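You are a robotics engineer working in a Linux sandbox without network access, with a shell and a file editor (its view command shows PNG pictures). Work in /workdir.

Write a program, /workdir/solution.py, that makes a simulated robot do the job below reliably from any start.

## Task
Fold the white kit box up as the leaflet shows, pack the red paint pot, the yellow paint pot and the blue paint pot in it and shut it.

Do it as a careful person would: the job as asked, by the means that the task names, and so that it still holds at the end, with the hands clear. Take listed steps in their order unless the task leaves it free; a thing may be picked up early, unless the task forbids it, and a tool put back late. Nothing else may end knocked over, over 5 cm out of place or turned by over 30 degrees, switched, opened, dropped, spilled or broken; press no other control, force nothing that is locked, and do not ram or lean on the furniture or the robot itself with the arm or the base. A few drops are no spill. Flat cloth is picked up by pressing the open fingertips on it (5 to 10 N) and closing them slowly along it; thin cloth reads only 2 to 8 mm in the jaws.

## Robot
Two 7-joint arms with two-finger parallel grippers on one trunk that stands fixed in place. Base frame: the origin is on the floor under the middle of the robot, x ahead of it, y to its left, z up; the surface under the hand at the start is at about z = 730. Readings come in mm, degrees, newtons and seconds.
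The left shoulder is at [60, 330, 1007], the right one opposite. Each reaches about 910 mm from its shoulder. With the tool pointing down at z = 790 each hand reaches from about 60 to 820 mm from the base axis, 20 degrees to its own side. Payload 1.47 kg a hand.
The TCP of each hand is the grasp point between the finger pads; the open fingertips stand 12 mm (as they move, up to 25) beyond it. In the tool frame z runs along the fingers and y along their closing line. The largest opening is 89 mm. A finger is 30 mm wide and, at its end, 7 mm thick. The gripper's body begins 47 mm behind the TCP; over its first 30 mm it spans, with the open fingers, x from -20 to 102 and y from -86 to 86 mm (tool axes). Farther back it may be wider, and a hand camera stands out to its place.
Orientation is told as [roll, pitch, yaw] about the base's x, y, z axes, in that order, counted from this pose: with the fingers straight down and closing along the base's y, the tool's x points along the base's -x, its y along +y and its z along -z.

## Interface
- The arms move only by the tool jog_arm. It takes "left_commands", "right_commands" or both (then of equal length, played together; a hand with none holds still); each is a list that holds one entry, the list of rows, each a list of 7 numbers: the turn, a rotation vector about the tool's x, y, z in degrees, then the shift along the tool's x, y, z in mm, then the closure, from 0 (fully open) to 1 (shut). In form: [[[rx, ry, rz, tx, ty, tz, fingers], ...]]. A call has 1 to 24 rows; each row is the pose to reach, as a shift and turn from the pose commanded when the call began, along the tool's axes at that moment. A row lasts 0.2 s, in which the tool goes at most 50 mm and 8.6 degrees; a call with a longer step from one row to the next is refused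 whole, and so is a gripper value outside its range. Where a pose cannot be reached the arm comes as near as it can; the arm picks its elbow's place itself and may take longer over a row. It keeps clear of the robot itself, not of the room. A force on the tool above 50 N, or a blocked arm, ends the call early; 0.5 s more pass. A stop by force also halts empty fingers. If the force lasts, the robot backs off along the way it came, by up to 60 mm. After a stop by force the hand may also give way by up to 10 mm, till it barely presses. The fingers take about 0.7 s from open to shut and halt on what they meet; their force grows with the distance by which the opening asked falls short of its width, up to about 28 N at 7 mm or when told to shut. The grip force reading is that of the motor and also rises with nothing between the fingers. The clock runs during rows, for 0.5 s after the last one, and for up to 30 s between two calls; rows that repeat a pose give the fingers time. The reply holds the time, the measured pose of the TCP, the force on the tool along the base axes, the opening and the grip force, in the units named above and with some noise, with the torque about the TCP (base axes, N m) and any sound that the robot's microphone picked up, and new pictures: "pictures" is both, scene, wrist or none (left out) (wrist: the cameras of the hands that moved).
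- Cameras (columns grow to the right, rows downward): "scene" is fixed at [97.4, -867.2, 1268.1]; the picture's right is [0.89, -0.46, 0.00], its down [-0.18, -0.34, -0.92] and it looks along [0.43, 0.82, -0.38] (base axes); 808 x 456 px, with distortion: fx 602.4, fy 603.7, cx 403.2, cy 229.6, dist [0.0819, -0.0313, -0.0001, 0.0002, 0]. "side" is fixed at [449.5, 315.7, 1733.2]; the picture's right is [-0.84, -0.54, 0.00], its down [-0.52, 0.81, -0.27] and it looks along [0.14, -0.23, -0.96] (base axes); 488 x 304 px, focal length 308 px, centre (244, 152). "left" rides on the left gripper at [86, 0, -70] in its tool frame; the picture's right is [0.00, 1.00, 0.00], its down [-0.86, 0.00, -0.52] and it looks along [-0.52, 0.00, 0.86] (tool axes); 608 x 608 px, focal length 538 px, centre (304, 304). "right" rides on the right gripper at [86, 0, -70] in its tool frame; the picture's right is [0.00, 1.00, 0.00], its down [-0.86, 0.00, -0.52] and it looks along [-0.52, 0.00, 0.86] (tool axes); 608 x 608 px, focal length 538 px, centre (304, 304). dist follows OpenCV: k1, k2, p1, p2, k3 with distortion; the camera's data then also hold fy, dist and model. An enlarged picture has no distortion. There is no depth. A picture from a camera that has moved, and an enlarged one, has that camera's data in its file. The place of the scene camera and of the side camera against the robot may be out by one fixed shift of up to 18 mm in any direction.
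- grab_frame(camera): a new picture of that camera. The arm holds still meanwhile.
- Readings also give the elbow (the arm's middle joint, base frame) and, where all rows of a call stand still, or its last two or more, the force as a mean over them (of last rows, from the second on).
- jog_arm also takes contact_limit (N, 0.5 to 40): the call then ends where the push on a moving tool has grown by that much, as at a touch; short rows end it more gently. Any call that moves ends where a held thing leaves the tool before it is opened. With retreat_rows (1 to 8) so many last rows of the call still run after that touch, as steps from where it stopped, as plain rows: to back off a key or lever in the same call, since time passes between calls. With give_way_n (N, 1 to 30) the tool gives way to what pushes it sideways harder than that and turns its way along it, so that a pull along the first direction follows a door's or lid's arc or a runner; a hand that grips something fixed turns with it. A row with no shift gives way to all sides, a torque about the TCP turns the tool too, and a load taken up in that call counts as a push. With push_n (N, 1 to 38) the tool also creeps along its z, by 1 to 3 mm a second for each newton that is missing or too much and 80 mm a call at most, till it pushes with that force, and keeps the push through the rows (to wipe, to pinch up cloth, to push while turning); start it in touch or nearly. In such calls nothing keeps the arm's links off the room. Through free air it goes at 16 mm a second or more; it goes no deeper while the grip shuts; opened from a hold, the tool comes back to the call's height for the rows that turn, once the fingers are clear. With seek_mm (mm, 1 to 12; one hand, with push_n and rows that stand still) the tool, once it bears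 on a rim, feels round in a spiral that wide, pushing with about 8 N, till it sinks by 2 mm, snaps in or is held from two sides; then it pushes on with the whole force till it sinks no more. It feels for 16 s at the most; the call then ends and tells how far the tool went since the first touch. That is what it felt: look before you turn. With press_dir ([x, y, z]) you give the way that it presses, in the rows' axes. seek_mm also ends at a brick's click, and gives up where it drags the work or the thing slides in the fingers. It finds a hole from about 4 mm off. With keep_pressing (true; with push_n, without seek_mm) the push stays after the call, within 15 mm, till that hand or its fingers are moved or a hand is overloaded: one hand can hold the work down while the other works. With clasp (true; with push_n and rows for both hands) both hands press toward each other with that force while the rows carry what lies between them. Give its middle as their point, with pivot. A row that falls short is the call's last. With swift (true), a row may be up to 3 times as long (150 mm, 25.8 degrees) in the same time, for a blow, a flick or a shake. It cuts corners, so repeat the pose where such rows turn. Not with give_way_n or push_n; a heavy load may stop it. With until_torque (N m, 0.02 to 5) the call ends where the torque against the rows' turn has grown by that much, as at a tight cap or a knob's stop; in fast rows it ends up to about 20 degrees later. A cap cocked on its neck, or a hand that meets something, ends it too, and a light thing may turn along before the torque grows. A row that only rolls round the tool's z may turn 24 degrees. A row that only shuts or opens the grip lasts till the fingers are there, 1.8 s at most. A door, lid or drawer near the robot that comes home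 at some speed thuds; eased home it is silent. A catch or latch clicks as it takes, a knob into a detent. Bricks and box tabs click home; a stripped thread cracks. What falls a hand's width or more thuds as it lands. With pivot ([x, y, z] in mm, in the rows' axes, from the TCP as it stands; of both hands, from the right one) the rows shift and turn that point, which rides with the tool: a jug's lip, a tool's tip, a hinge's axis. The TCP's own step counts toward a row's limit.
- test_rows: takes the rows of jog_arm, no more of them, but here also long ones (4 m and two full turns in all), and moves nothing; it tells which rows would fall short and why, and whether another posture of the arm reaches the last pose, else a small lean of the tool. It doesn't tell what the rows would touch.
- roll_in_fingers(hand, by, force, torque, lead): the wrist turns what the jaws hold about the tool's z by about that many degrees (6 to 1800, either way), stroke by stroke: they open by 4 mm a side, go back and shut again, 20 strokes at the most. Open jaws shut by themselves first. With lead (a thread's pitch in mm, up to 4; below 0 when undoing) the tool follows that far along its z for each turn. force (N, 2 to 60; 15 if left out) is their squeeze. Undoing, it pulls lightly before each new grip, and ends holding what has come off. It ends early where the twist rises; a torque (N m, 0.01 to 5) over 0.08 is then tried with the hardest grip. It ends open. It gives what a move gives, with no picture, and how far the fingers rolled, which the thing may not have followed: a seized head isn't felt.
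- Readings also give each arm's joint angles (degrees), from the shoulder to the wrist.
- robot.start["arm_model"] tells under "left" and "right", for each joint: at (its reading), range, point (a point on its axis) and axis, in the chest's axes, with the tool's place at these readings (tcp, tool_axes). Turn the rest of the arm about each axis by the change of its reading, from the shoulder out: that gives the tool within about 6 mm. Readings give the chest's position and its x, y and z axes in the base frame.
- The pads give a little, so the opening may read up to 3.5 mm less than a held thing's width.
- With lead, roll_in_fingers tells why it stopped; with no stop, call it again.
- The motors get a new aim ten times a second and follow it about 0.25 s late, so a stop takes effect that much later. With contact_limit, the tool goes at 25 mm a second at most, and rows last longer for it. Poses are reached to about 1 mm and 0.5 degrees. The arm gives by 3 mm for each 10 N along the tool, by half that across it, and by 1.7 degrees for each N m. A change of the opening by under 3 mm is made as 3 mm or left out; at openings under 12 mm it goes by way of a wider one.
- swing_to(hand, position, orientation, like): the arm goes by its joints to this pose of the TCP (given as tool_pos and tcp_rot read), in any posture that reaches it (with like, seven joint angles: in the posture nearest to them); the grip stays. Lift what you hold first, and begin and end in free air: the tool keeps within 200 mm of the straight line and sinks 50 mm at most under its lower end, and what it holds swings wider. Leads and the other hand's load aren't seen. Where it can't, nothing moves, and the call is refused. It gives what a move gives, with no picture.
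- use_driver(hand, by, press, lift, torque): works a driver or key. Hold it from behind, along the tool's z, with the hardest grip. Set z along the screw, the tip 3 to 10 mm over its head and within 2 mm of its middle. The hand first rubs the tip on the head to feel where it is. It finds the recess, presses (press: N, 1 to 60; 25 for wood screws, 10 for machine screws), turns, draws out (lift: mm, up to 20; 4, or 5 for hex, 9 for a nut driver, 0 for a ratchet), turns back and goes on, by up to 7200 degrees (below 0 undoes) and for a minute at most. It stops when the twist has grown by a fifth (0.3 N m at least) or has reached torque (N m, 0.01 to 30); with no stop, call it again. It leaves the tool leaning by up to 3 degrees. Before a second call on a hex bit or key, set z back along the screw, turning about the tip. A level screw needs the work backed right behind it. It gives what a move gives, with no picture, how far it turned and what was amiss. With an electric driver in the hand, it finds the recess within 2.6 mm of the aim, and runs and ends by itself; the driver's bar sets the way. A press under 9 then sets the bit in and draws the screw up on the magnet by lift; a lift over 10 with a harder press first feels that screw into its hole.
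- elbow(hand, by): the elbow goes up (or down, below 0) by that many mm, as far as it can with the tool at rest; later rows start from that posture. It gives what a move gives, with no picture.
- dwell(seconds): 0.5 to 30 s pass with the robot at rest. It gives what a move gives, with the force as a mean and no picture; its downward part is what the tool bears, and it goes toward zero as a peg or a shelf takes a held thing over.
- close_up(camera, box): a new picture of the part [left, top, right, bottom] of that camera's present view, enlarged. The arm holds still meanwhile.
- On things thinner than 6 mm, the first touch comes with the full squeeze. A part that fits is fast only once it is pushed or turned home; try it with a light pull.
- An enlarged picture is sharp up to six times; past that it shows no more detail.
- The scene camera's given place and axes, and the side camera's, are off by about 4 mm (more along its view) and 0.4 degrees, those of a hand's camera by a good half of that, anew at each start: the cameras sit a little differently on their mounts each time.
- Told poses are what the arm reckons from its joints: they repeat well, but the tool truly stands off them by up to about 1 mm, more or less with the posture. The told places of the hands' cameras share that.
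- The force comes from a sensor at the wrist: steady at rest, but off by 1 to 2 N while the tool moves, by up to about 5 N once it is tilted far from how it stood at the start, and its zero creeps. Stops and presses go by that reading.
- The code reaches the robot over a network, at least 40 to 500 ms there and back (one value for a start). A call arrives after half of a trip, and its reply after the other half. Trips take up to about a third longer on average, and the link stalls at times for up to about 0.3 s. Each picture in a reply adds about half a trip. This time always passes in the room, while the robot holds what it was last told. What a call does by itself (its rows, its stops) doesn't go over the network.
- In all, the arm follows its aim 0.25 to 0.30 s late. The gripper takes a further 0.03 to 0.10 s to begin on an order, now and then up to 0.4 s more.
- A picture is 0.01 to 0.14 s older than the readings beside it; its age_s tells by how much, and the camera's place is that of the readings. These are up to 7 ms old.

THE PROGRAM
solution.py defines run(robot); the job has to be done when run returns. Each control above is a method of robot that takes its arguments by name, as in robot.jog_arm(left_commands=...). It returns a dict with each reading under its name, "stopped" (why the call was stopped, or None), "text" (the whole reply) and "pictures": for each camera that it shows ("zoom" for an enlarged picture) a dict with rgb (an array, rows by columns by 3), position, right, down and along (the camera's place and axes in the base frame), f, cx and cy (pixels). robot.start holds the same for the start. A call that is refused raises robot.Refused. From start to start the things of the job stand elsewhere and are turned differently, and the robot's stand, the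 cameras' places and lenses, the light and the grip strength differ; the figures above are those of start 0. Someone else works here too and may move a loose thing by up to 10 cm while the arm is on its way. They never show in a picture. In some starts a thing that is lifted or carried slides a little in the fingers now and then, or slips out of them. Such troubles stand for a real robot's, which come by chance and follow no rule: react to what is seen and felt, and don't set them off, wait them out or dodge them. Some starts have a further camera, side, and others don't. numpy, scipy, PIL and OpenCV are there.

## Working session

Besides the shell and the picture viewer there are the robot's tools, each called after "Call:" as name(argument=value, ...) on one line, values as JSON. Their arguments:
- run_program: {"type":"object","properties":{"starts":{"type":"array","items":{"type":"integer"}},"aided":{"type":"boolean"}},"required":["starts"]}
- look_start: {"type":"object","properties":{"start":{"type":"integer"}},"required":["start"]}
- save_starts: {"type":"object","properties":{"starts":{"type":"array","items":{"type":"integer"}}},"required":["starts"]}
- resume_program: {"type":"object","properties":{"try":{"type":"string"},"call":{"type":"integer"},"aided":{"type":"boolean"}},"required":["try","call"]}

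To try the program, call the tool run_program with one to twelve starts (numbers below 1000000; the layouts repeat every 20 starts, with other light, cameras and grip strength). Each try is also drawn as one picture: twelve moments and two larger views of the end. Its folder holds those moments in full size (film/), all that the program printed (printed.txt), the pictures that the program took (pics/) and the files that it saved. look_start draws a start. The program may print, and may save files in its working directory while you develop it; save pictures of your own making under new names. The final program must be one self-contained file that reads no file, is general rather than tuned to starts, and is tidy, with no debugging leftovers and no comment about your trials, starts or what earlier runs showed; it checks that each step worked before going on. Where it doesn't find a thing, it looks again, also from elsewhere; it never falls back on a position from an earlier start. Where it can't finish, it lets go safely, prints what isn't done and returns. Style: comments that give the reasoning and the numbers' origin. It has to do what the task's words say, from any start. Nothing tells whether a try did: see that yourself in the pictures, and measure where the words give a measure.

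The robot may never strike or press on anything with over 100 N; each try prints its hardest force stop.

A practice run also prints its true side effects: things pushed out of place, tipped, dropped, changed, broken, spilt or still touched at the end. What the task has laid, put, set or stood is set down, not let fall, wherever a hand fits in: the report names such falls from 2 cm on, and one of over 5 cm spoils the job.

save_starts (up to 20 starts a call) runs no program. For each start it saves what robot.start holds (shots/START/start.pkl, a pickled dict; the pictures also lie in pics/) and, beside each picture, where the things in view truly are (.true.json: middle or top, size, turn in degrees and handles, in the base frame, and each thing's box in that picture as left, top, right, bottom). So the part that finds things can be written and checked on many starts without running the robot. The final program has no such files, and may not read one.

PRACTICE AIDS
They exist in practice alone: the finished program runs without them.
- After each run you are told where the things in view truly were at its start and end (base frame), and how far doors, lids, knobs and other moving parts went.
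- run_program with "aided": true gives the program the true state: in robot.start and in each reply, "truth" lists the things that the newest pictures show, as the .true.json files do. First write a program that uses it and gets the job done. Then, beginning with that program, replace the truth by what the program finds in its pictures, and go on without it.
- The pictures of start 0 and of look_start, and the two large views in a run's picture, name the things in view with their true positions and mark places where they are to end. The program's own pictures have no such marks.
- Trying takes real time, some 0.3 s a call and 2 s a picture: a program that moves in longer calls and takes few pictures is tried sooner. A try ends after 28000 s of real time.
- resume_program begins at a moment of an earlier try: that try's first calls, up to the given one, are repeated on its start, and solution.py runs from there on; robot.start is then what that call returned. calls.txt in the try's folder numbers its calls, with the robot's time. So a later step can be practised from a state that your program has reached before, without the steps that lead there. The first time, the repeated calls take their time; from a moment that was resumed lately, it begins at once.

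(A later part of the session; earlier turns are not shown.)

View /workdir/dev/m_side1.png

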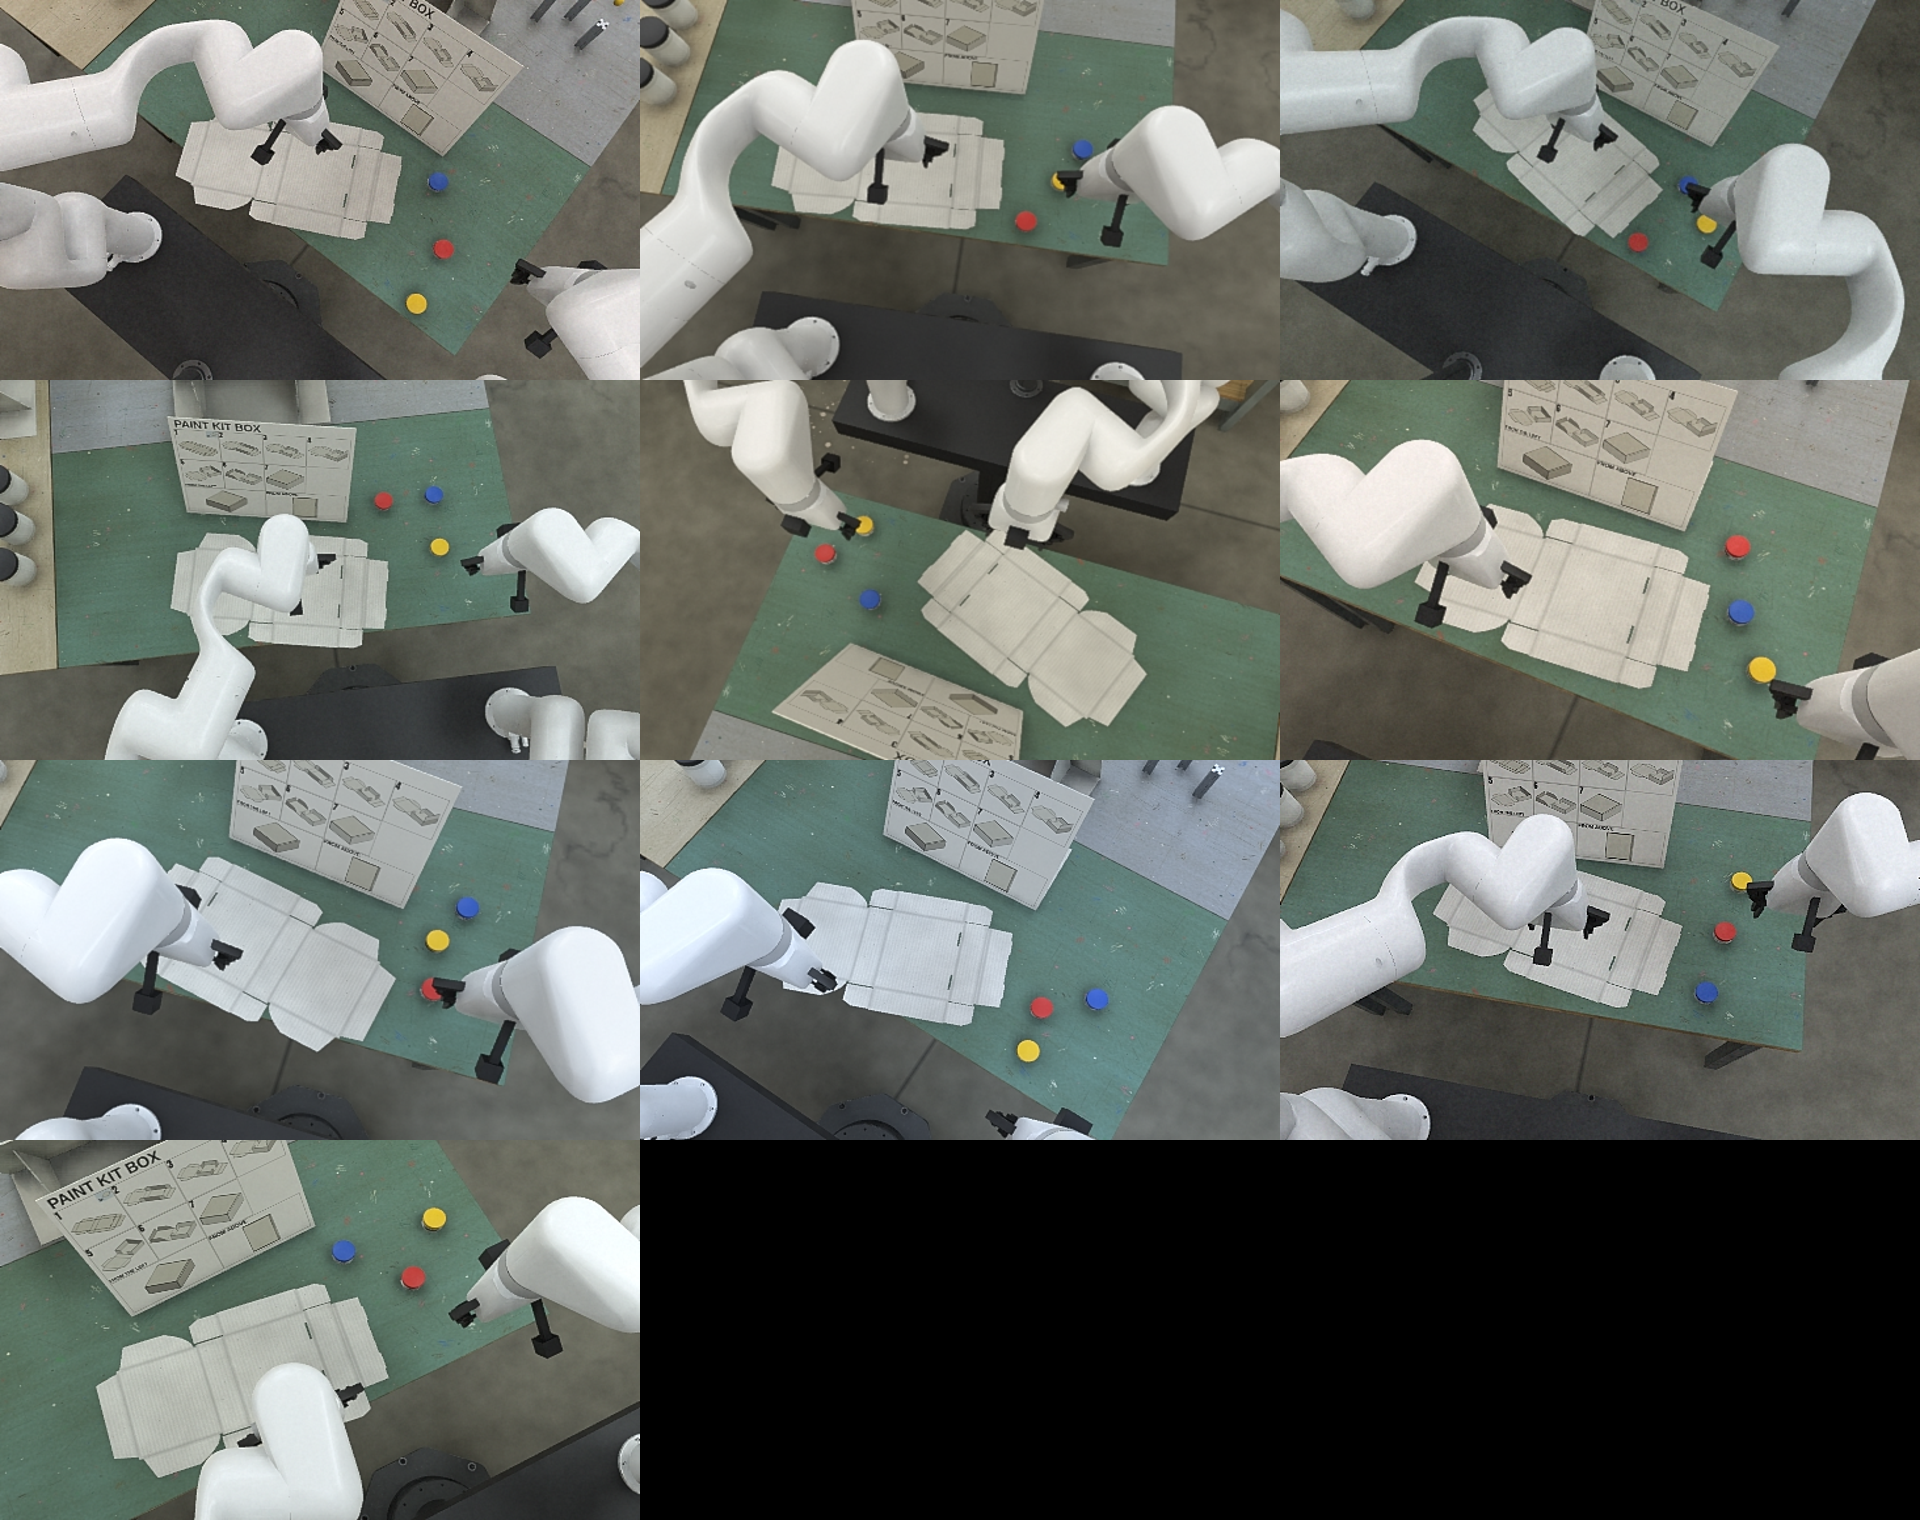

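```bash
cd /workdir; cat > solution.py <<'EOF'
import numpy as np
from PIL import Image
def run(robot):
    r = robot.close_up(camera="scene", box=[130,70,430,280])
    print(r["text"])
    r = robot.close_up(camera="scene", box=[140,100,290,200])
    r = robot.close_up(camera="scene", box=[270,90,420,190])
    r = robot.close_up(camera="scene", box=[170,140,320,240])
    r = robot.close_up(camera="scene", box=[270,130,420,230])
    print([m for m in dir(robot) if not m.startswith('_')])
EOF
```

```text
(no output)
```

Call:
run_program(starts=[7], aided=true)

```text
start 7: the program ran to its end; ended at 1 s after 5 calls; force stops 0; side effects: none; picture: runs/002_start7/film.png
truly, at the start (base frame, mm): white kit box middle [541.0, 184.0, 731.0], turned -3.0 degrees; red paint pot middle [442.0, -100.0, 744.0], turned 179.0 degrees; white kit box inside top [541.0, 185.0, 733.0], turned -3.0 degrees; yellow paint pot middle [665.0, -84.0, 744.0], turned 104.0 degrees; blue paint pot middle [746.0, -156.0, 744.0], turned 115.0 degrees; white kit box left side middle [418.0, 190.0, 731.0], turned to 0.0 degrees (shut 90.0, open 0.0); white kit box left back ear middle [424.0, 302.0, 731.0], turned to 0.0 degrees (shut 90.0, open 0.0); white kit box left front ear middle [413.0, 78.0, 731.0], turned to -0.0 degrees (shut 90.0, open 0.0); white kit box back wall middle [547.0, 297.0, 731.0], turned to -0.0 degrees (shut 90.0, open 0.0); white kit box front wall middle [535.0, 70.0, 731.0], turned to -0.0 degrees (shut 90.0, open 0.0); white kit box wall top middle [534.0, 41.0, 731.0], turned to -0.0 degrees (shut 90.0, open 0.0); white kit box left lid wing middle [440.0, 414.0, 731.0], turned to 0.0 degrees (shut 90.0, open 0.0); white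 kit box inner wall middle [532.0, 11.0, 731.0], turned to -0.0 degrees (shut 90.0, open 0.0); white kit box lid middle [553.0, 405.0, 731.0], turned to 0.0 degrees (shut 90.0, open 0.0); white kit box right side middle [664.0, 177.0, 731.0], turned to 0.0 degrees (shut 90.0, open 0.0); white kit box right back ear middle [670.0, 290.0, 731.0], turned to 0.0 degrees (shut 90.0, open 0.0)
truly, at the end (base frame, mm): white kit box middle [541.0, 184.0, 731.0], turned -3.0 degrees; red paint pot middle [442.0, -100.0, 744.0], turned 179.0 degrees; white kit box inside top [541.0, 185.0, 733.0], turned -3.0 degrees; yellow paint pot middle [665.0, -84.0, 744.0], turned 104.0 degrees; blue paint pot middle [746.0, -156.0, 744.0], turned 115.0 degrees; white kit box left side middle [418.0, 190.0, 731.0], turned to 0.0 degrees (shut 90.0, open 0.0); white kit box left back ear middle [424.0, 302.0, 731.0], turned to 0.0 degrees (shut 90.0, open 0.0); white kit box left front ear middle [413.0, 78.0, 731.0], turned to -0.0 degrees (shut 90.0, open 0.0); white kit box back wall middle [547.0, 297.0, 731.0], turned to -0.0 degrees (shut 90.0, open 0.0); white kit box front wall middle [535.0, 70.0, 731.0], turned to -0.0 degrees (shut 90.0, open 0.0); white kit box wall top middle [534.0, 41.0, 731.0], turned to -0.0 degrees (shut 90.0, open 0.0); white kit box left lid wing middle [440.0, 414.0, 731.0], turned to 0.0 degrees (shut 90.0, open 0.0); white kit box inner wall middle [532.0, 11.0, 731.0], turned to -0.0 degrees (shut 90.0, open 0.0); white kit box lid middle [553.0, 405.0, 731.0], turned to 0.0 degrees (shut 90.0, open 0.0); white kit box right side middle [664.0, 177.0, 731.0], turned to 0.0 degrees (shut 90.0, open 0.0); white kit box right back ear middle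 [670.0, 290.0, 731.0], turned to 0.0 degrees (shut 90.0, open 0.0)
truly, parts that move: white kit box left side turns from 90 (shut) to 0 (open) degrees: 0 at the start, 0 to 0 on the way, 0 at the end; white kit box left back ear turns from 90 (shut) to 0 (open) degrees: 0 at the start, 0 to 0 on the way, 0 at the end; white kit box left front ear turns from 90 (shut) to 0 (open) degrees: -0 at the start, -0 to -0 on the way, -0 at the end; white kit box back wall turns from 90 (shut) to 0 (open) degrees: -0 at the start, -0 to -0 on the way, -0 at the end; white kit box front wall turns from 90 (shut) to 0 (open) degrees: -0 at the start, -0 to -0 on the way, -0 at the end; white kit box wall top turns from 90 (shut) to 0 (open) degrees: -0 at the start, -0 to -0 on the way, -0 at the end; white kit box left lid wing turns from 90 (shut) to 0 (open) degrees: 0 at the start, 0 to 0 on the way, 0 at the end; white kit box inner wall turns from 90 (shut) to 0 (open) degrees: -0 at the start, -0 to -0 on the way, -0 at the end
2.18 times; it has an f, cx and cy of its own
['Refused', 'start']
```

```bash
cd /workdir; ls -R runs | head -50; cat runs/002_start7/calls.txt; cat runs/002_start7/printed.txt
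```

```text
runs:
002_start7

runs/002_start7:
calls.txt
film
film.png
pics
printed.txt
solution.py

runs/002_start7/film:
00_0s.png
01_0s.png
02_0s.png
03_0s.png
04_0s.png
05_0s.png
06_1s.png
07_1s.png
08_1s.png
09_1s.png
10_1s.png
11_1s.png

runs/002_start7/pics:
000_left.json
000_left.png
000_right.json
000_right.png
000_scene.json
000_scene.png
000_side.json
000_side.png
001_zoom.json
001_zoom.png
002_zoom.json
002_zoom.png
003_zoom.json
003_zoom.png
004_zoom.json
004_zoom.png
005_zoom.json
005_zoom.png
1 0.1 s close_up
2 0.2 s close_up
3 0.3 s close_up
4 0.5 s close_up
5 0.6 s close_up
2.18 times; it has an f, cx and cy of its own
['Refused', 'start']
```

View /workdir/runs/002_start7/pics/001_zoom.png

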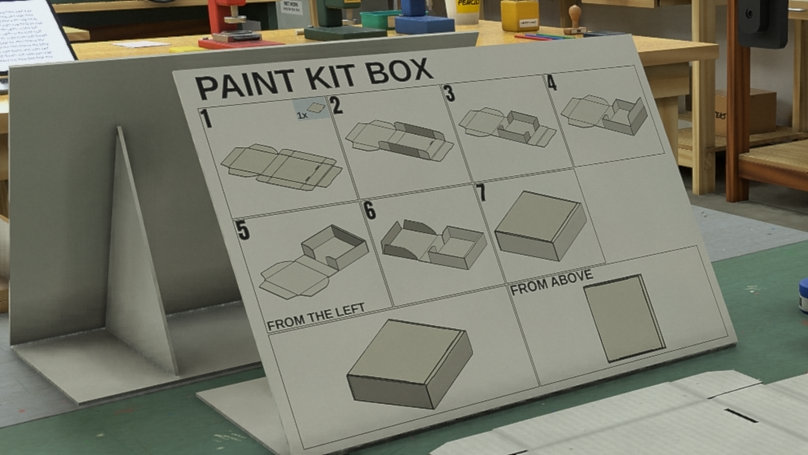

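View /workdir/runs/002_start7/film.png

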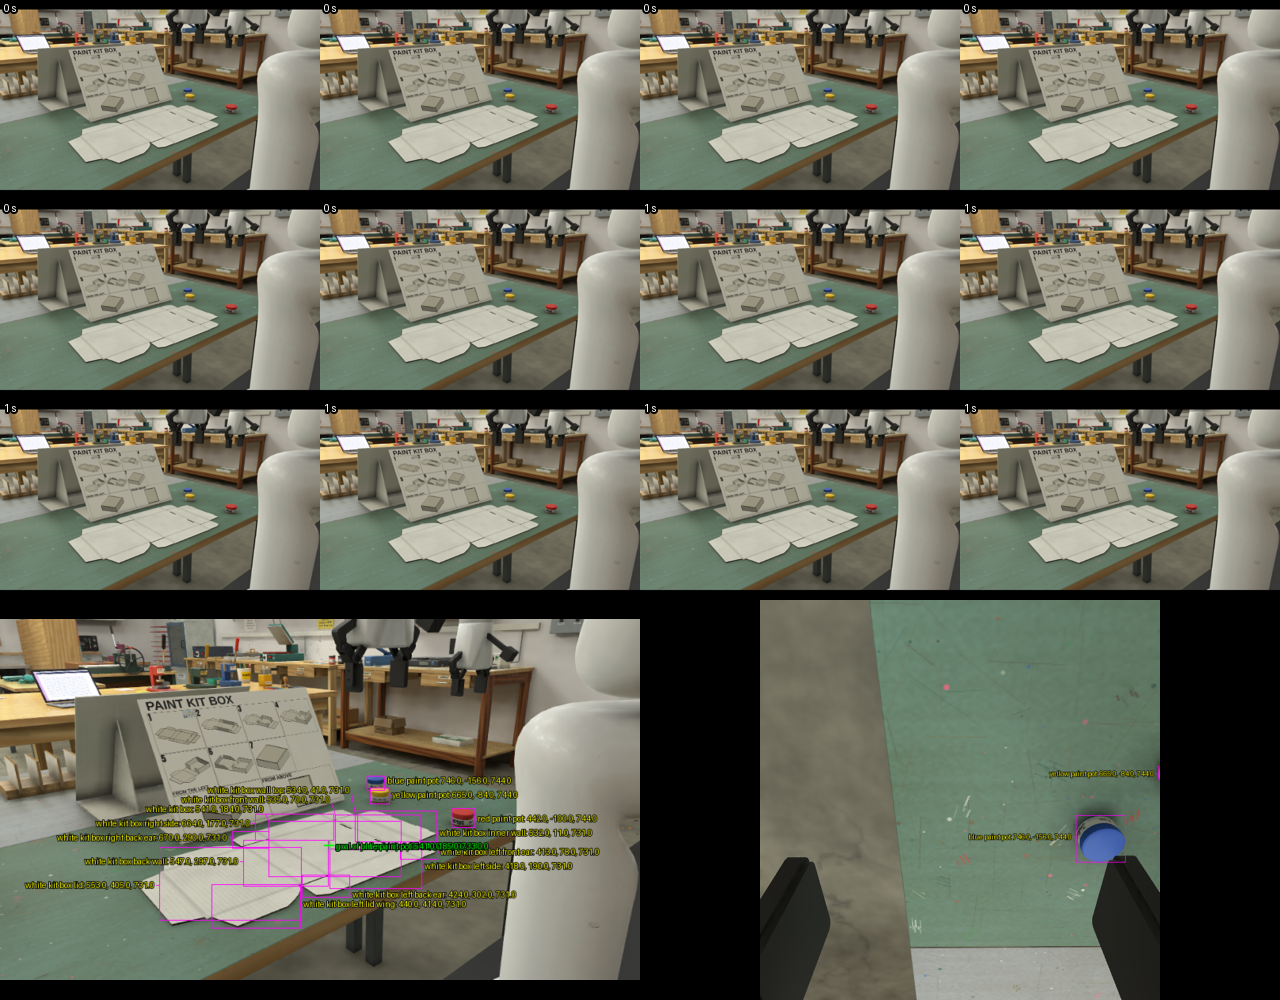

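```bash
cd /workdir; python3 -c "
from PIL import Image
ims=[Image.open(f'runs/002_start7/pics/00{i}_zoom.png') for i in (2,3,4,5)]
w,h=ims[0].size
M=Image.new('RGB',(w*2,h*2))
for i,im in enumerate(ims): M.paste(im,((i%2)*w,(i//2)*h))
M.save('dev/v.png')
"
```

```text
(no output)
```

View /workdir/dev/v.png

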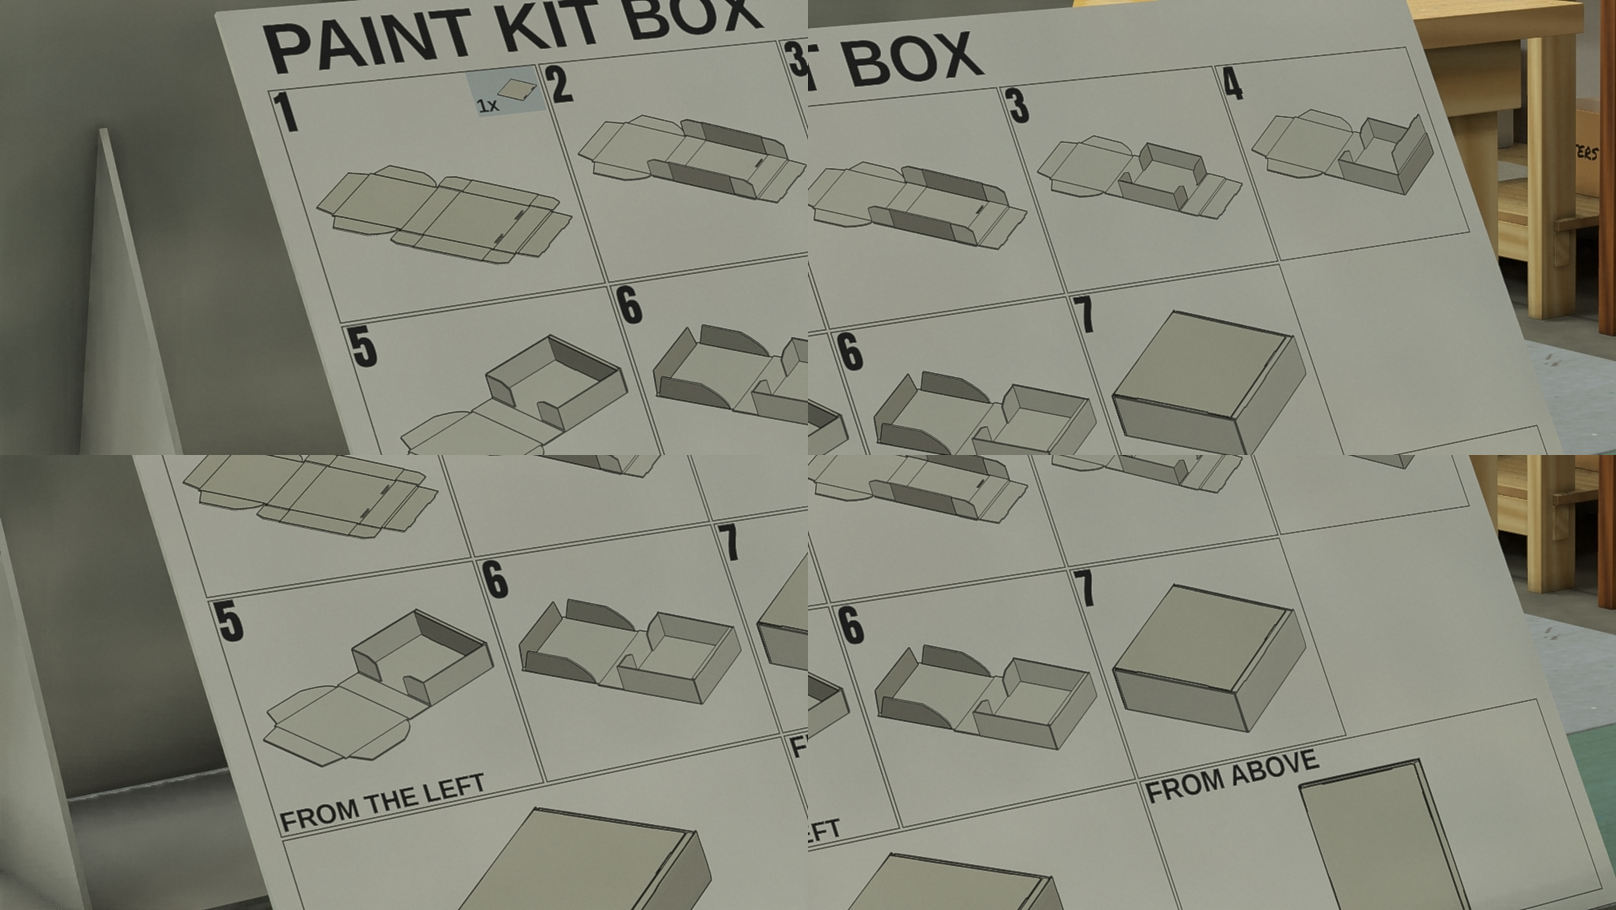

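```bash
cd /workdir; cat > dev/geo.py <<'EOF'
import json,glob,numpy as np
from collections import defaultdict
A=defaultdict(lambda: defaultdict(list))
for i in range(20):
    T={}
    for f in glob.glob(f'shots/{i}/pics/*.true.json'):
        for t in json.load(open(f))['things']: T[t['name']]=t
    b=T['white kit box']; c=np.array(b['centre'])
    # yaw from long lever
    d=np.array(T['white kit box lid']['centre'])-np.array(T['white kit box inner wall']['centre']) if 'white kit box lid' in T and 'white kit box inner wall' in T else None
    y=np.arctan2(-d[0],d[1]) if d is not None else np.radians(b['yaw'])
    R=np.array([[np.cos(y),-np.sin(y),0],[np.sin(y),np.cos(y),0],[0,0,1]])
    for n,t in T.items():
        if n.startswith('white kit box '):
            for k in ('centre','pivot','top'):
                if k in t: A[n][k].append(R.T@(np.array(t[k])-c))
            if 'handles' in t: A[n]['handle'].append(R.T@(np.array(t['handles'][0])-c))
            if 'axis' in t: A[n]['axis'].append(R.T@np.array(t['axis']))
for n in sorted(A):
    print(n,{k:(np.round(np.mean(v,0),1).tolist(),len(v)) for k,v in A[n].items()})
EOF
python3 dev/geo.py
```

```text
white kit box back wall {'centre': ([0.2, 113.4, 0.0], 19), 'pivot': ([0.1, 86.7, 0.0], 19), 'axis': ([1.0, 0.0, 0.0], 19)}
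white kit box front wall {'centre': ([0.0, -113.3, 0.0], 20), 'pivot': ([0.0, -86.4, 0.0], 20), 'axis': ([-1.0, -0.0, 0.0], 20)}
white kit box inner wall {'centre': ([0.1, -172.7, 0.0], 15), 'pivot': ([0.0, -146.6, 0.0], 15), 'handle': ([0.0, -190.8, 0.0], 15), 'axis': ([-1.0, -0.0, 0.0], 15)}
white kit box inside {'top': ([0.1, 1.8, 2.0], 20)}
white kit box left back ear {'centre': ([-123.1, 112.6, 0.0], 20), 'pivot': ([-123.6, 83.2, 0.0], 20), 'handle': ([-112.5, 135.2, 0.0], 20), 'axis': ([1.0, 0.0, 0.0], 20)}
white kit box left front ear {'centre': ([-122.8, -112.5, 0.0], 19), 'pivot': ([-123.7, -83.2, 0.0], 19), 'handle': ([-112.4, -135.3, 0.0], 19), 'axis': ([-1.0, -0.0, 0.0], 19)}
white kit box left lid wing {'centre': ([-112.5, 224.8, 0.0], 13), 'pivot': ([-91.9, 221.3, 0.0], 13), 'handle': ([-128.9, 237.2, 0.0], 13), 'axis': ([-0.0, 1.0, 0.0], 13)}
white kit box left side {'centre': ([-123.1, 0.1, 0.0], 20), 'pivot': ([-96.4, 0.1, 0.0], 20), 'axis': ([-0.0, 1.0, 0.0], 20)}
white kit box lid {'centre': ([0.0, 221.4, 0.0], 18), 'pivot': ([0.1, 139.6, 0.0], 18), 'axis': ([1.0, 0.0, 0.0], 18)}
white kit box lid flap {'centre': ([1.2, 325.0, 0.0], 3), 'pivot': ([1.4, 303.3, 0.0], 3), 'handle': ([1.5, 340.1, 0.0], 3), 'axis': ([1.0, -0.0, 0.0], 3)}
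white kit box right back ear {'centre': ([123.2, 112.6, 0.0], 17), 'pivot': ([123.7, 83.2, 0.0], 17), 'handle': ([118.8, 135.2, 0.0], 17), 'axis': ([1.0, 0.0, 0.0], 17)}
white kit box right front ear {'centre': ([123.1, -112.6, 0.0], 10), 'pivot': ([123.8, -83.2, 0.0], 10), 'handle': ([118.7, -135.2, 0.0], 10), 'axis': ([-1.0, 0.0, 0.0], 10)}
white kit box right lid wing {'centre': ([112.5, 225.0, 0.0], 5), 'pivot': ([91.8, 221.5, 0.0], 5), 'handle': ([128.5, 237.4, 0.0], 5), 'axis': ([0.0, -1.0, 0.0], 5)}
white kit box right side {'centre': ([123.4, 0.1, 0.0], 19), 'pivot': ([96.6, 0.1, 0.0], 19), 'axis': ([0.0, -1.0, 0.0], 19)}
white kit box wall top {'centre': ([0.2, -143.2, 0.0], 17), 'pivot': ([0.0, -139.6, 0.0], 17), 'axis': ([-1.0, -0.0, 0.0], 17)}
```

```bash
cd /workdir; cat > dev/lib0.py <<'EOF'
import numpy as np, pickle, time, os, sys
from scipy.spatial.transform import Rotation as Rot
R0 = np.diag([-1.0, 1.0, -1.0])
def rpy(r,p,y): return Rot.from_euler('xyz',[r,p,y],degrees=True).as_matrix()@R0
def to_rpy(R): return Rot.from_matrix(R@R0.T).as_euler('xyz',degrees=True)
def rot(axis,deg): 
    a=np.asarray(axis,float); return Rot.from_rotvec(a/np.linalg.norm(a)*np.radians(deg)).as_matrix()
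class Bot:
    def __init__(s,robot):
        s.robot=robot; s.r=robot.start; s.p={}; s.R={}; s.g={}
        for h in ('left','right'):
            s.sync(h); s.g[h]=float(np.clip(1-s.r[h+'_width']/88.7,0,1))
            if s.g[h]>0.97: s.g[h]=1.0
            if s.g[h]<0.02: s.g[h]=0.0
    def sync(s,h):
        s.p[h]=np.array(s.r[h+'_tool_pos'],float); s.R[h]=rpy(*s.r[h+'_tcp_rot'])
    def interp(s,h,way,step,turn):
        out=[]; p,R,g=s.p[h],s.R[h],s.g[h]
        for w in way:
            p1=np.array(w[0],float) if w[0] is not None else p
            R1=w[1] if len(w)>1 and w[1] is not None else R
            g1=w[2] if len(w)>2 and w[2] is not None else g
            rv=Rot.from_matrix(R.T@R1).as_rotvec()
            n=max(1,int(np.ceil(max(np.linalg.norm(p1-p)/step,np.degrees(np.linalg.norm(rv))/turn)-1e-6)))
            for k in range(1,n+1):
                t=k/n; out.append((p+(p1-p)*t,R@Rot.from_rotvec(rv*t).as_matrix(),g1))
            p,R,g=p1,R1,g1
        return out
    def rows(s,h,poses):
        p0,Ra=s.p[h],s.R[h]
        return [[*map(float,np.degrees(Rot.from_matrix(Ra.T@R).as_rotvec())),*map(float,Ra.T@(p-p0)),float(g)] for p,R,g in poses]
    def move(s,left=None,right=None,step=40,turn=8,pictures='none',verbose=False,**kw):
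        P={h:s.interp(h,w,step,turn) for h,w in (('left',left),('right',right)) if w is not None}
        n=max(len(v) for v in P.values())
        for h in P: P[h]+= [P[h][-1]]*(n-len(P[h]))
        for i in range(0,n,24):
            args={h+'_commands':[s.rows(h,P[h][i:i+24])] for h in P}
            s.r=s.robot.jog_arm(pictures=pictures if i+24>=n else 'none',**args,**kw)
            for h in P: s.p[h],s.R[h],s.g[h]=P[h][i:i+24][-1]
            if verbose: print(s.r['text'])
            if s.r['stopped']:
                print('  STOPPED',s.r['stopped'])
                for h in P: s.sync(h)
                break
        if 'push_n' in kw:
            for h in P: s.sync(h)
        return s.r
    def show(s,h,tag=''):
        r=s.r
        print(tag,h,'t',r['time'],'pos',r[h+'_tool_pos'],'err',np.round(np.array(r[h+'_tool_pos'])-s.p[h],1),'rot',r[h+'_tcp_rot'],'F',r[h+'_wrist_force'],'w',r[h+'_width'],'gf',r[h+'_finger_force'])
EOF
cat > dev/e.py <<'EOF'
def run(robot):
    b=Bot(robot)
    print(os.getcwd(), os.path.exists('/workdir/dev/lib0.py'), sys.version)
    print(robot.start['truth'])
    # camera looking straight down: pitch by 31 deg
    Rd=rpy(0,31.16,0)
    print(Rd)
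    def tcp(cam,R): return np.array(cam)-R@np.array([86,0,-70])
    t=time.time()
    r=b.move(left=[(tcp([519,420,1080],Rd),Rd,1.0)],pictures='wrist',verbose=True)
    print(time.time()-t, r.keys())
    r=b.move(left=[(tcp([519,290,1080],Rd),Rd,1.0)],pictures='wrist')
    r=b.move(left=[(tcp([519,130,1080],Rd),Rd,1.0)],right=[([440,-300,1050],)],pictures='wrist')
    for box in ([0,0,304,304],[304,0,608,304],[0,304,304,608],[304,304,608,608]):
        t=time.time()
        robot.close_up(camera='left',box=box)
        print(time.time()-t)
    # left hand upright in front of the right camera
    r=b.move(left=[([520,100,850],rpy(0,0,0),1.0)],right=[([520,-120,900],rpy(0,-30,90),0)],pictures='both',verbose=True)
    r=b.move(left=[([520,100,850],rpy(0,0,90),1.0)],right=[([520,-120,900],rpy(0,-30,90),0)],pictures='both',verbose=True)
EOF
cat dev/lib0.py dev/e.py > solution.py
```

```text
(no output)
```

Call:
run_program(starts=[9], aided=true)

```text
start 9: the program ran to its end; ended at 17 s after 9 calls; force stops 0; side effects: none; picture: runs/003_start9/film.png
truly, at the start (base frame, mm): white kit box middle [519.0, 236.0, 731.0], turned 0.0 degrees; red paint pot middle [467.0, -87.0, 744.0], turned 96.0 degrees; white kit box inside top [519.0, 238.0, 733.0], turned 0.0 degrees; yellow paint pot middle [624.0, -29.0, 744.0], turned -147.0 degrees; blue paint pot middle [646.0, -115.0, 744.0], turned -120.0 degrees; white kit box left side middle [396.0, 236.0, 731.0], turned to 0.0 degrees (shut 90.0, open 0.0); white kit box left back ear middle [396.0, 348.0, 731.0], turned to 0.0 degrees (shut 90.0, open 0.0); white kit box back wall middle [519.0, 349.0, 731.0], turned to -0.0 degrees (shut 90.0, open 0.0); white kit box left front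 ear middle [396.0, 123.0, 731.0], turned to -0.0 degrees (shut 90.0, open 0.0); white kit box front wall middle [519.0, 123.0, 731.0], turned to -0.0 degrees (shut 90.0, open 0.0); white kit box right side middle [642.0, 236.0, 731.0], turned to 0.0 degrees (shut 90.0, open 0.0); white kit box left lid wing middle [406.0, 461.0, 731.0], turned to 0.0 degrees (shut 90.0, open 0.0); white kit box lid middle [519.0, 457.0, 731.0], turned to 0.0 degrees (shut 90.0, open 0.0); white kit box wall top middle [519.0, 93.0, 731.0], turned to -0.0 degrees (shut 90.0, open 0.0); white kit box right back ear middle [642.0, 348.0, 731.0], turned to 0.0 degrees (shut 90.0, open 0.0); white kit box inner wall middle [519.0, 63.0, 731.0], turned to -0.0 degrees (shut 90.0, open 0.0)
truly, at the end (base frame, mm): white kit box middle [519.0, 236.0, 731.0], turned 0.0 degrees; red paint pot middle [467.0, -87.0, 744.0], turned 96.0 degrees; white kit box inside top [519.0, 238.0, 733.0], turned 0.0 degrees; yellow paint pot middle [624.0, -29.0, 744.0], turned -147.0 degrees; blue paint pot middle [646.0, -115.0, 744.0], turned -120.0 degrees; white kit box wall top middle [519.0, 93.0, 731.0], turned to -0.0 degrees (shut 90.0, open 0.0); white kit box front wall middle [519.0, 123.0, 731.0], turned to -0.0 degrees (shut 90.0, open 0.0); white kit box inner wall middle [519.0, 63.0, 731.0], turned to -0.0 degrees (shut 90.0, open 0.0); white kit box right front ear middle [642.0, 123.0, 731.0], turned to -0.0 degrees (shut 90.0, open 0.0); white kit box left front ear middle [396.0, 123.0, 731.0], turned to -0.0 degrees (shut 90.0, open 0.0); white kit box right side middle [642.0, 236.0, 731.0], turned to 0.0 degrees (shut 90.0, open 0.0); white kit box left side middle [396.0, 236.0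, 731.0], turned to 0.0 degrees (shut 90.0, open 0.0); white kit box back wall middle [519.0, 349.0, 731.0], turned to -0.0 degrees (shut 90.0, open 0.0); white kit box right back ear middle [642.0, 348.0, 731.0], turned to 0.0 degrees (shut 90.0, open 0.0); white kit box left back ear middle [396.0, 348.0, 731.0], turned to 0.0 degrees (shut 90.0, open 0.0); kit box leaflet middle [792.0, 267.0, 863.0], turned -90.0 degrees
truly, parts that move: white kit box left side turns from 90 (shut) to 0 (open) degrees: 0 at the start, 0 to 0 on the way, 0 at the end; white kit box left back ear turns from 90 (shut) to 0 (open) degrees: 0 at the start, 0 to 0 on the way, 0 at the end; white kit box back wall turns from 90 (shut) to 0 (open) degrees: -0 at the start, -0 to -0 on the way, -0 at the end; white kit box left front ear turns from 90 (shut) to 0 (open) degrees: -0 at the start, -0 to -0 on the way, -0 at the end; white kit box front wall turns from 90 (shut) to 0 (open) degrees: -0 at the start, -0 to -0 on the way, -0 at the end; white kit box right side turns from 90 (shut) to 0 (open) degrees: 0 at the start, 0 to 0 on the way, 0 at the end; white kit box left lid wing turns from 90 (shut) to 0 (open) degrees: 0 at the start, 0 to 0 on the way, 0 at the end; white kit box lid turns from 90 (shut) to 0 (open) degrees: 0 at the start, 0 to 0 on the way, 0 at the end
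right_elbow: [93.2, -394.0, 1296.0]
left joints allow a turn about the tool's z of: [10.0, -360.0]
chest position: [-0.0, 0.0, 1007.2]
chest axes: [[1.0, 0.0, 0.0], [0.0, 1.0, 0.0], [0.0, 0.0, 1.0]]
4.687319755554199 dict_keys(['stopped', 'text', 'time', 'left_tool_pos', 'left_tcp_rot', 'left_wrist_force', 'left_moment', 'left_width', 'left_finger_force', 'left_joint angles', 'left_elbow', 'right_tool_pos', 'right_tcp_rot', 'right_wrist_force', 'right_moment', 'right_width', 'right_finger_force', 'right_joint angles', 'right_elbow', "left joints allow a turn about the tool's z of", 'chest position', 'chest axes', 'truth', 'pictures'])
2.002686023712158
1.40092134475708
1.923952341079712
1.9236884117126465
time: 12.9
left_tool_pos: [520.3, 100.3, 849.7]
left_tcp_rot: [0.0, 0.0, 0.0]
left_wrist_force: [0.0, 0.0, 0.0]
left_moment: [0.0, -0.01, -0.01]
left_width: 0.0
left_finger_force: 18.1
left_joint angles: [147.5, -36.4, -113.1, 113.7, -40.3, 57.5, -125.9]
left_elbow: [247.2, 392.0, 1231.2]
right_tool_pos: [495.4, -171.1, 943.8]
right_tcp_rot: [5.3, -21.7, 61.6]
right_wrist_force: [-0.8, 0.4, 0.1]
right_moment: [-0.06, -0.1, -0.04]
right_width: 88.9
right_finger_force: 0.0
right_joint angles: [129.3, -115.9, -52.7, 125.5, -88.6, 112.2, -175.4]
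right_elbow: [268.0, -518.1, 908.0]
right hand out of reach, approached as far as the arm can: row 9 (row 9: joint 2, 7 at its end (1 is at the shoulder); short by 10.0 mm and 4.0 degrees)
left joints allow a turn about the tool's z of: [60.0, -310.0]
right joints allow a turn about the tool's z of: [350.0, 0.0]
chest position: [-0.0, 0.0, 1007.2]
chest axes: [[1.0, 0.0001, 0.0], [-0.0001, 1.0, 0.0], [0.0, 0.0, 1.0]]
time: 16.8
left_tool_pos: [520.4, 100.4, 850.4]
left_tcp_rot: [-0.1, 0.1, 90.1]
left_wrist_force: [-0.1, -0.2, -0.2]
left_moment: [0.03, -0.02, -0.01]
left_width: 0.0
left_finger_force: 17.3
left_joint angles: [156.4, -27.2, -125.2, 115.0, -28.3, 52.0, -43.7]
left_elbow: [225.2, 355.0, 1254.0]
right_tool_pos: [495.3, -171.6, 944.0]
right_tcp_rot: [5.3, -21.7, 61.5]
right_wrist_force: [-0.5, 0.6, 0.2]
right_moment: [-0.09, -0.06, -0.03]
right_width: 88.9
right_finger_force: 0.1
right_joint angles: [129.2, -115.8, -52.7, 125.5, -88.5, 112.1, -175.3]
right_elbow: [268.0, -519.0, 908.0]
left joints allow a turn about the tool's z of: [150.0, -220.0]
right joints allow a turn about the tool's z of: [350.0, 0.0]
chest position: [-0.0, 0.0, 1007.2]
chest axes: [[1.0, 0.0, 0.0], [0.0, 1.0, 0.0], [0.0, 0.0, 1.0]]
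```

```bash
cd /workdir; head -c 300 runs/003_start9/printed.txt; echo; ls runs/003_start9/pics | grep png; cat > dev/mont.py <<'EOF'
import sys,glob
from PIL import Image, ImageDraw
# usage: mont.py cols width files...
cols=int(sys.argv[1]); W=int(sys.argv[2]); fs=sys.argv[3:]
ims=[Image.open(f).convert('RGB') for f in fs]
ims=[im.resize((W,int(im.size[1]*W/im.size[0])),Image.LANCZOS) for im in ims]
rows=[ims[i:i+cols] for i in range(0,len(ims),cols)]
H=[max(im.size[1] for im in r) for r in rows]
M=Image.new('RGB',(W*cols,sum(H)))
y=0;k=0
for r,h in zip(rows,H):
    for i,im in enumerate(r):
        M.paste(im,(i*W,y)); ImageDraw.Draw(M).text((i*W+3,y+3),fs[k].split('/')[-1][:-4],fill=(255,255,0)); k+=1
    y+=h
M.save('/workdir/dev/v.png')
EOF
python3 dev/mont.py 3 500 runs/003_start9/pics/00[1-3]_left.png runs/003_start9/pics/00[89]_right.png runs/003_start9/pics/009_left.png
```

```text
/workdir/runs/003_start9 True 3.13.15 (main, Aug  5 2026, 12:25:43) [GCC 15.3.0]
[{'name': 'white kit box', 'centre': [519.0, 236.0, 731.0], 'size': [193.0, 173.0, 3.0], 'yaw': 0.0, 'tilt': 0, 'foot_top_z': [730.0, 733.0]}, {'name': 'red paint pot', 'centre': [467.0, -87.0, 744.0], 'size': [46.0, 46
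000_left.png
000_right.png
000_scene.png
000_side.png
001_left.png
002_left.png
004_left.png
004_right.png
005_zoom.png
006_zoom.png
007_zoom.png
008_zoom.png
009_left.png
009_right.png
009_scene.png
010_left.png
010_right.png
010_scene.png
```

View /workdir/dev/v.png

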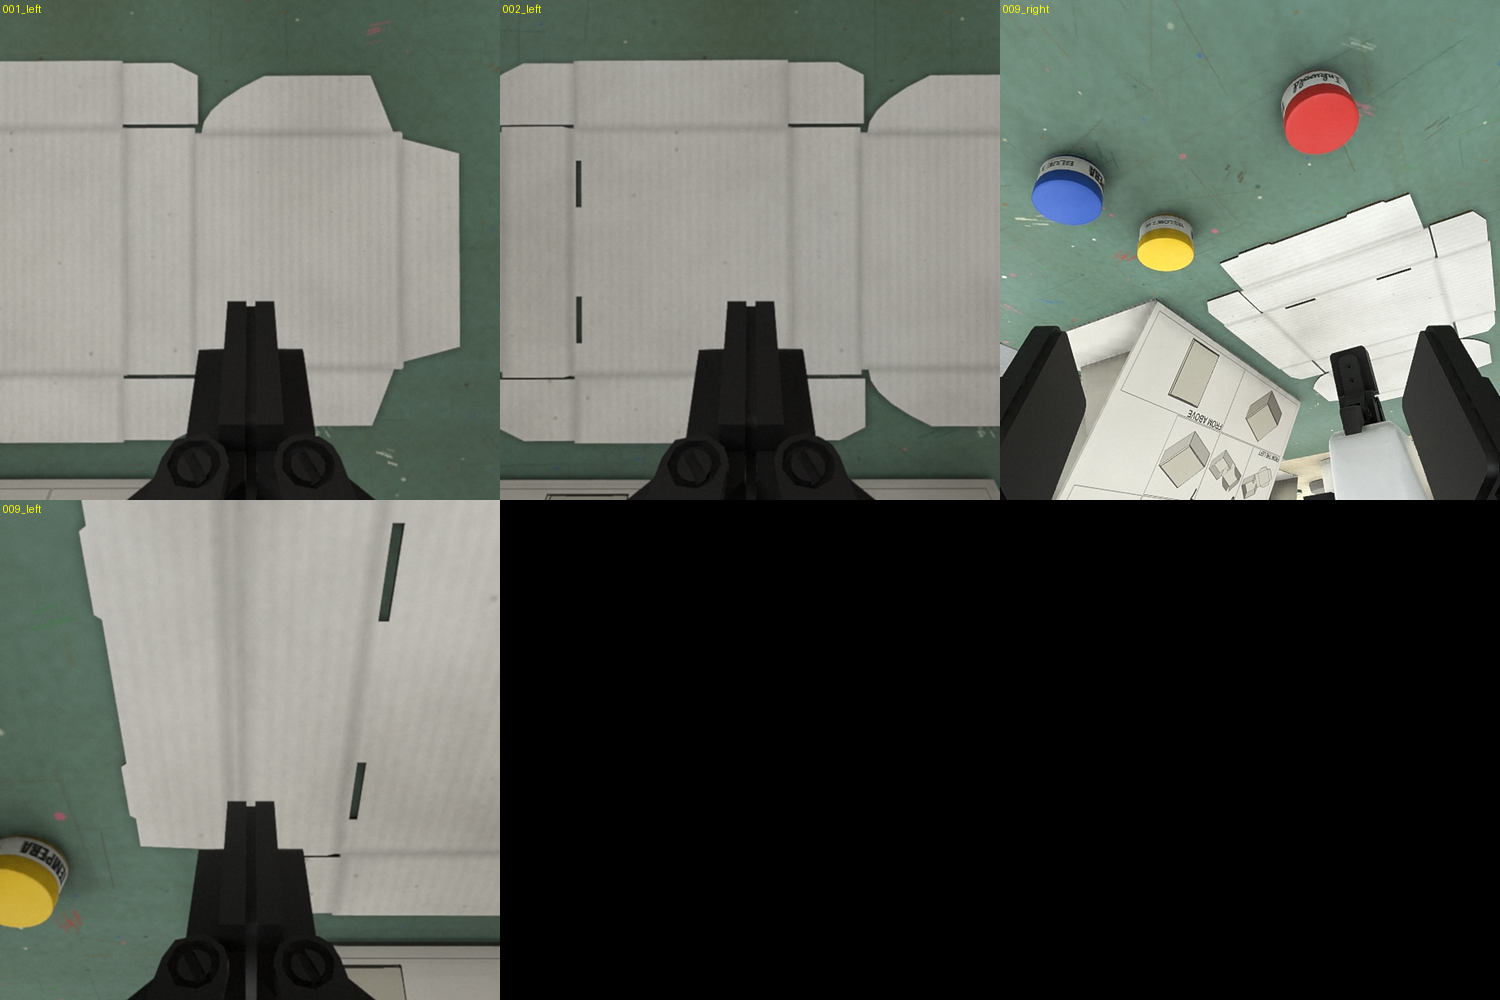

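```bash
cd /workdir; cat > dev/vis.py <<'EOF'
import json,numpy as np,cv2
from PIL import Image
def load(f):
    d=json.load(open(f[:-4]+'.json')); d={k:(np.array(v) if isinstance(v,list) else v) for k,v in d.items()}
    d['rgb']=np.array(Image.open(f).convert('RGB')); return d
def project(c,P):
    d=np.asarray(P,float)-c['position']; z=d@c['along']; x=d@c['right']/z; y=d@c['down']/z
    if 'dist' in c:
        k1,k2,p1,p2,k3=c['dist']; r2=x*x+y*y; f=1+k1*r2+k2*r2*r2+k3*r2**3
        x,y=x*f+2*p1*x*y+p2*(r2+2*x*x),y*f+p1*(r2+2*y*y)+2*p2*x*y
    return np.stack([c['cx']+c['f']*x,c['cy']+c.get('fy',c['f'])*y],-1)
def ortho(c,o,ex,ey,w,h,s):
    X,Y=np.meshgrid(np.arange(w*s)/s,np.arange(h*s)/s)
    P=np.array(o)+X[...,None]*np.array(ex)+Y[...,None]*np.array(ey)
    q=(project(c,P)-0.5).astype(np.float32)
    return cv2.remap(c['rgb'],q[...,0],q[...,1],cv2.INTER_CUBIC)
EOF
python3 - <<'EOF'
import sys; sys.path.insert(0,'/workdir/dev')
from vis import *
s=3
out=None
for f,v0,v1 in (('004',-215,0),('002',0,150),('001',150,365)):
    c=load(f'/workdir/runs/003_start9/pics/{f}_left.png')
    im=ortho(c,[519-160,236+v0,732.7],[0,1,0],[1,0,0],v1-v0,160,s)
    out=im if out is None else np.hstack([out,im])
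out=out.copy()
for v in range(-200,361,20):
    cv2.line(out,((v+215)*s,0),((v+215)*s,8),(255,255,0)); cv2.putText(out,str(v),((v+215)*s-10,20),0,0.35,(255,255,0))
for u in range(-160,1,20):
    cv2.line(out,(0,(u+160)*s),(8,(u+160)*s),(255,255,0)); cv2.putText(out,str(u),(10,(u+160)*s+4),0,0.35,(255,255,0))
Image.fromarray(out).save('/workdir/dev/v.png')
g=out.astype(int); m=((g[...,0]>110)&(g[...,2]>100)).astype(np.uint8); m[:22]=0
cs,_=cv2.findContours(m,cv2.RETR_LIST,cv2.CHAIN_APPROX_NONE)
for c in cs:
    if cv2.contourArea(c)>300:
        a=cv2.approxPolyDP(c,1.6,True)[:,0]
        print([(round(y/s-160,1),round(x/s-215,1)) for x,y in a.tolist()])
EOF
```

```text
[(-71.0, -82.0), (-70.3, -78.7), (-34.7, -78.3), (-34.0, -79.0), (-34.3, -83.0), (-70.0, -83.3)]
[(-90.0, -199.0), (-70.3, -199.0), (-67.7, -202.0), (-36.7, -202.0), (-34.0, -199.0), (-0.3, -199.0), (-0.3, 348.0), (-1.0, 348.3), (-74.7, 348.0), (-86.0, 305.0), (-87.0, 303.3), (-90.3, 303.7), (-92.0, 302.7), (-92.3, 296.3), (-135.7, 279.0), (-136.7, 277.7), (-136.3, 194.3), (-127.3, 176.7), (-118.0, 162.3), (-109.0, 152.7), (-100.7, 147.7), (-92.0, 145.7), (-91.7, 141.0), (-92.3, 140.0), (-96.0, 139.7), (-95.7, 86.0), (-97.0, 83.0), (-99.3, 83.7), (-99.7, 142.7), (-137.3, 142.7), (-147.3, 123.0), (-147.0, 84.3), (-149.3, 82.0), (-149.0, 0.0), (-149.7, -0.3), (-149.0, -84.3), (-147.3, -85.3), (-147.3, -124.7), (-137.0, -144.7), (-99.3, -144.3), (-99.3, -85.3), (-97.0, -85.0), (-96.3, -85.7), (-96.0, -88.7), (-97.7, -96.3), (-97.0, -141.7), (-93.7, -141.7), (-93.0, -142.3), (-92.7, -161.7)]
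```

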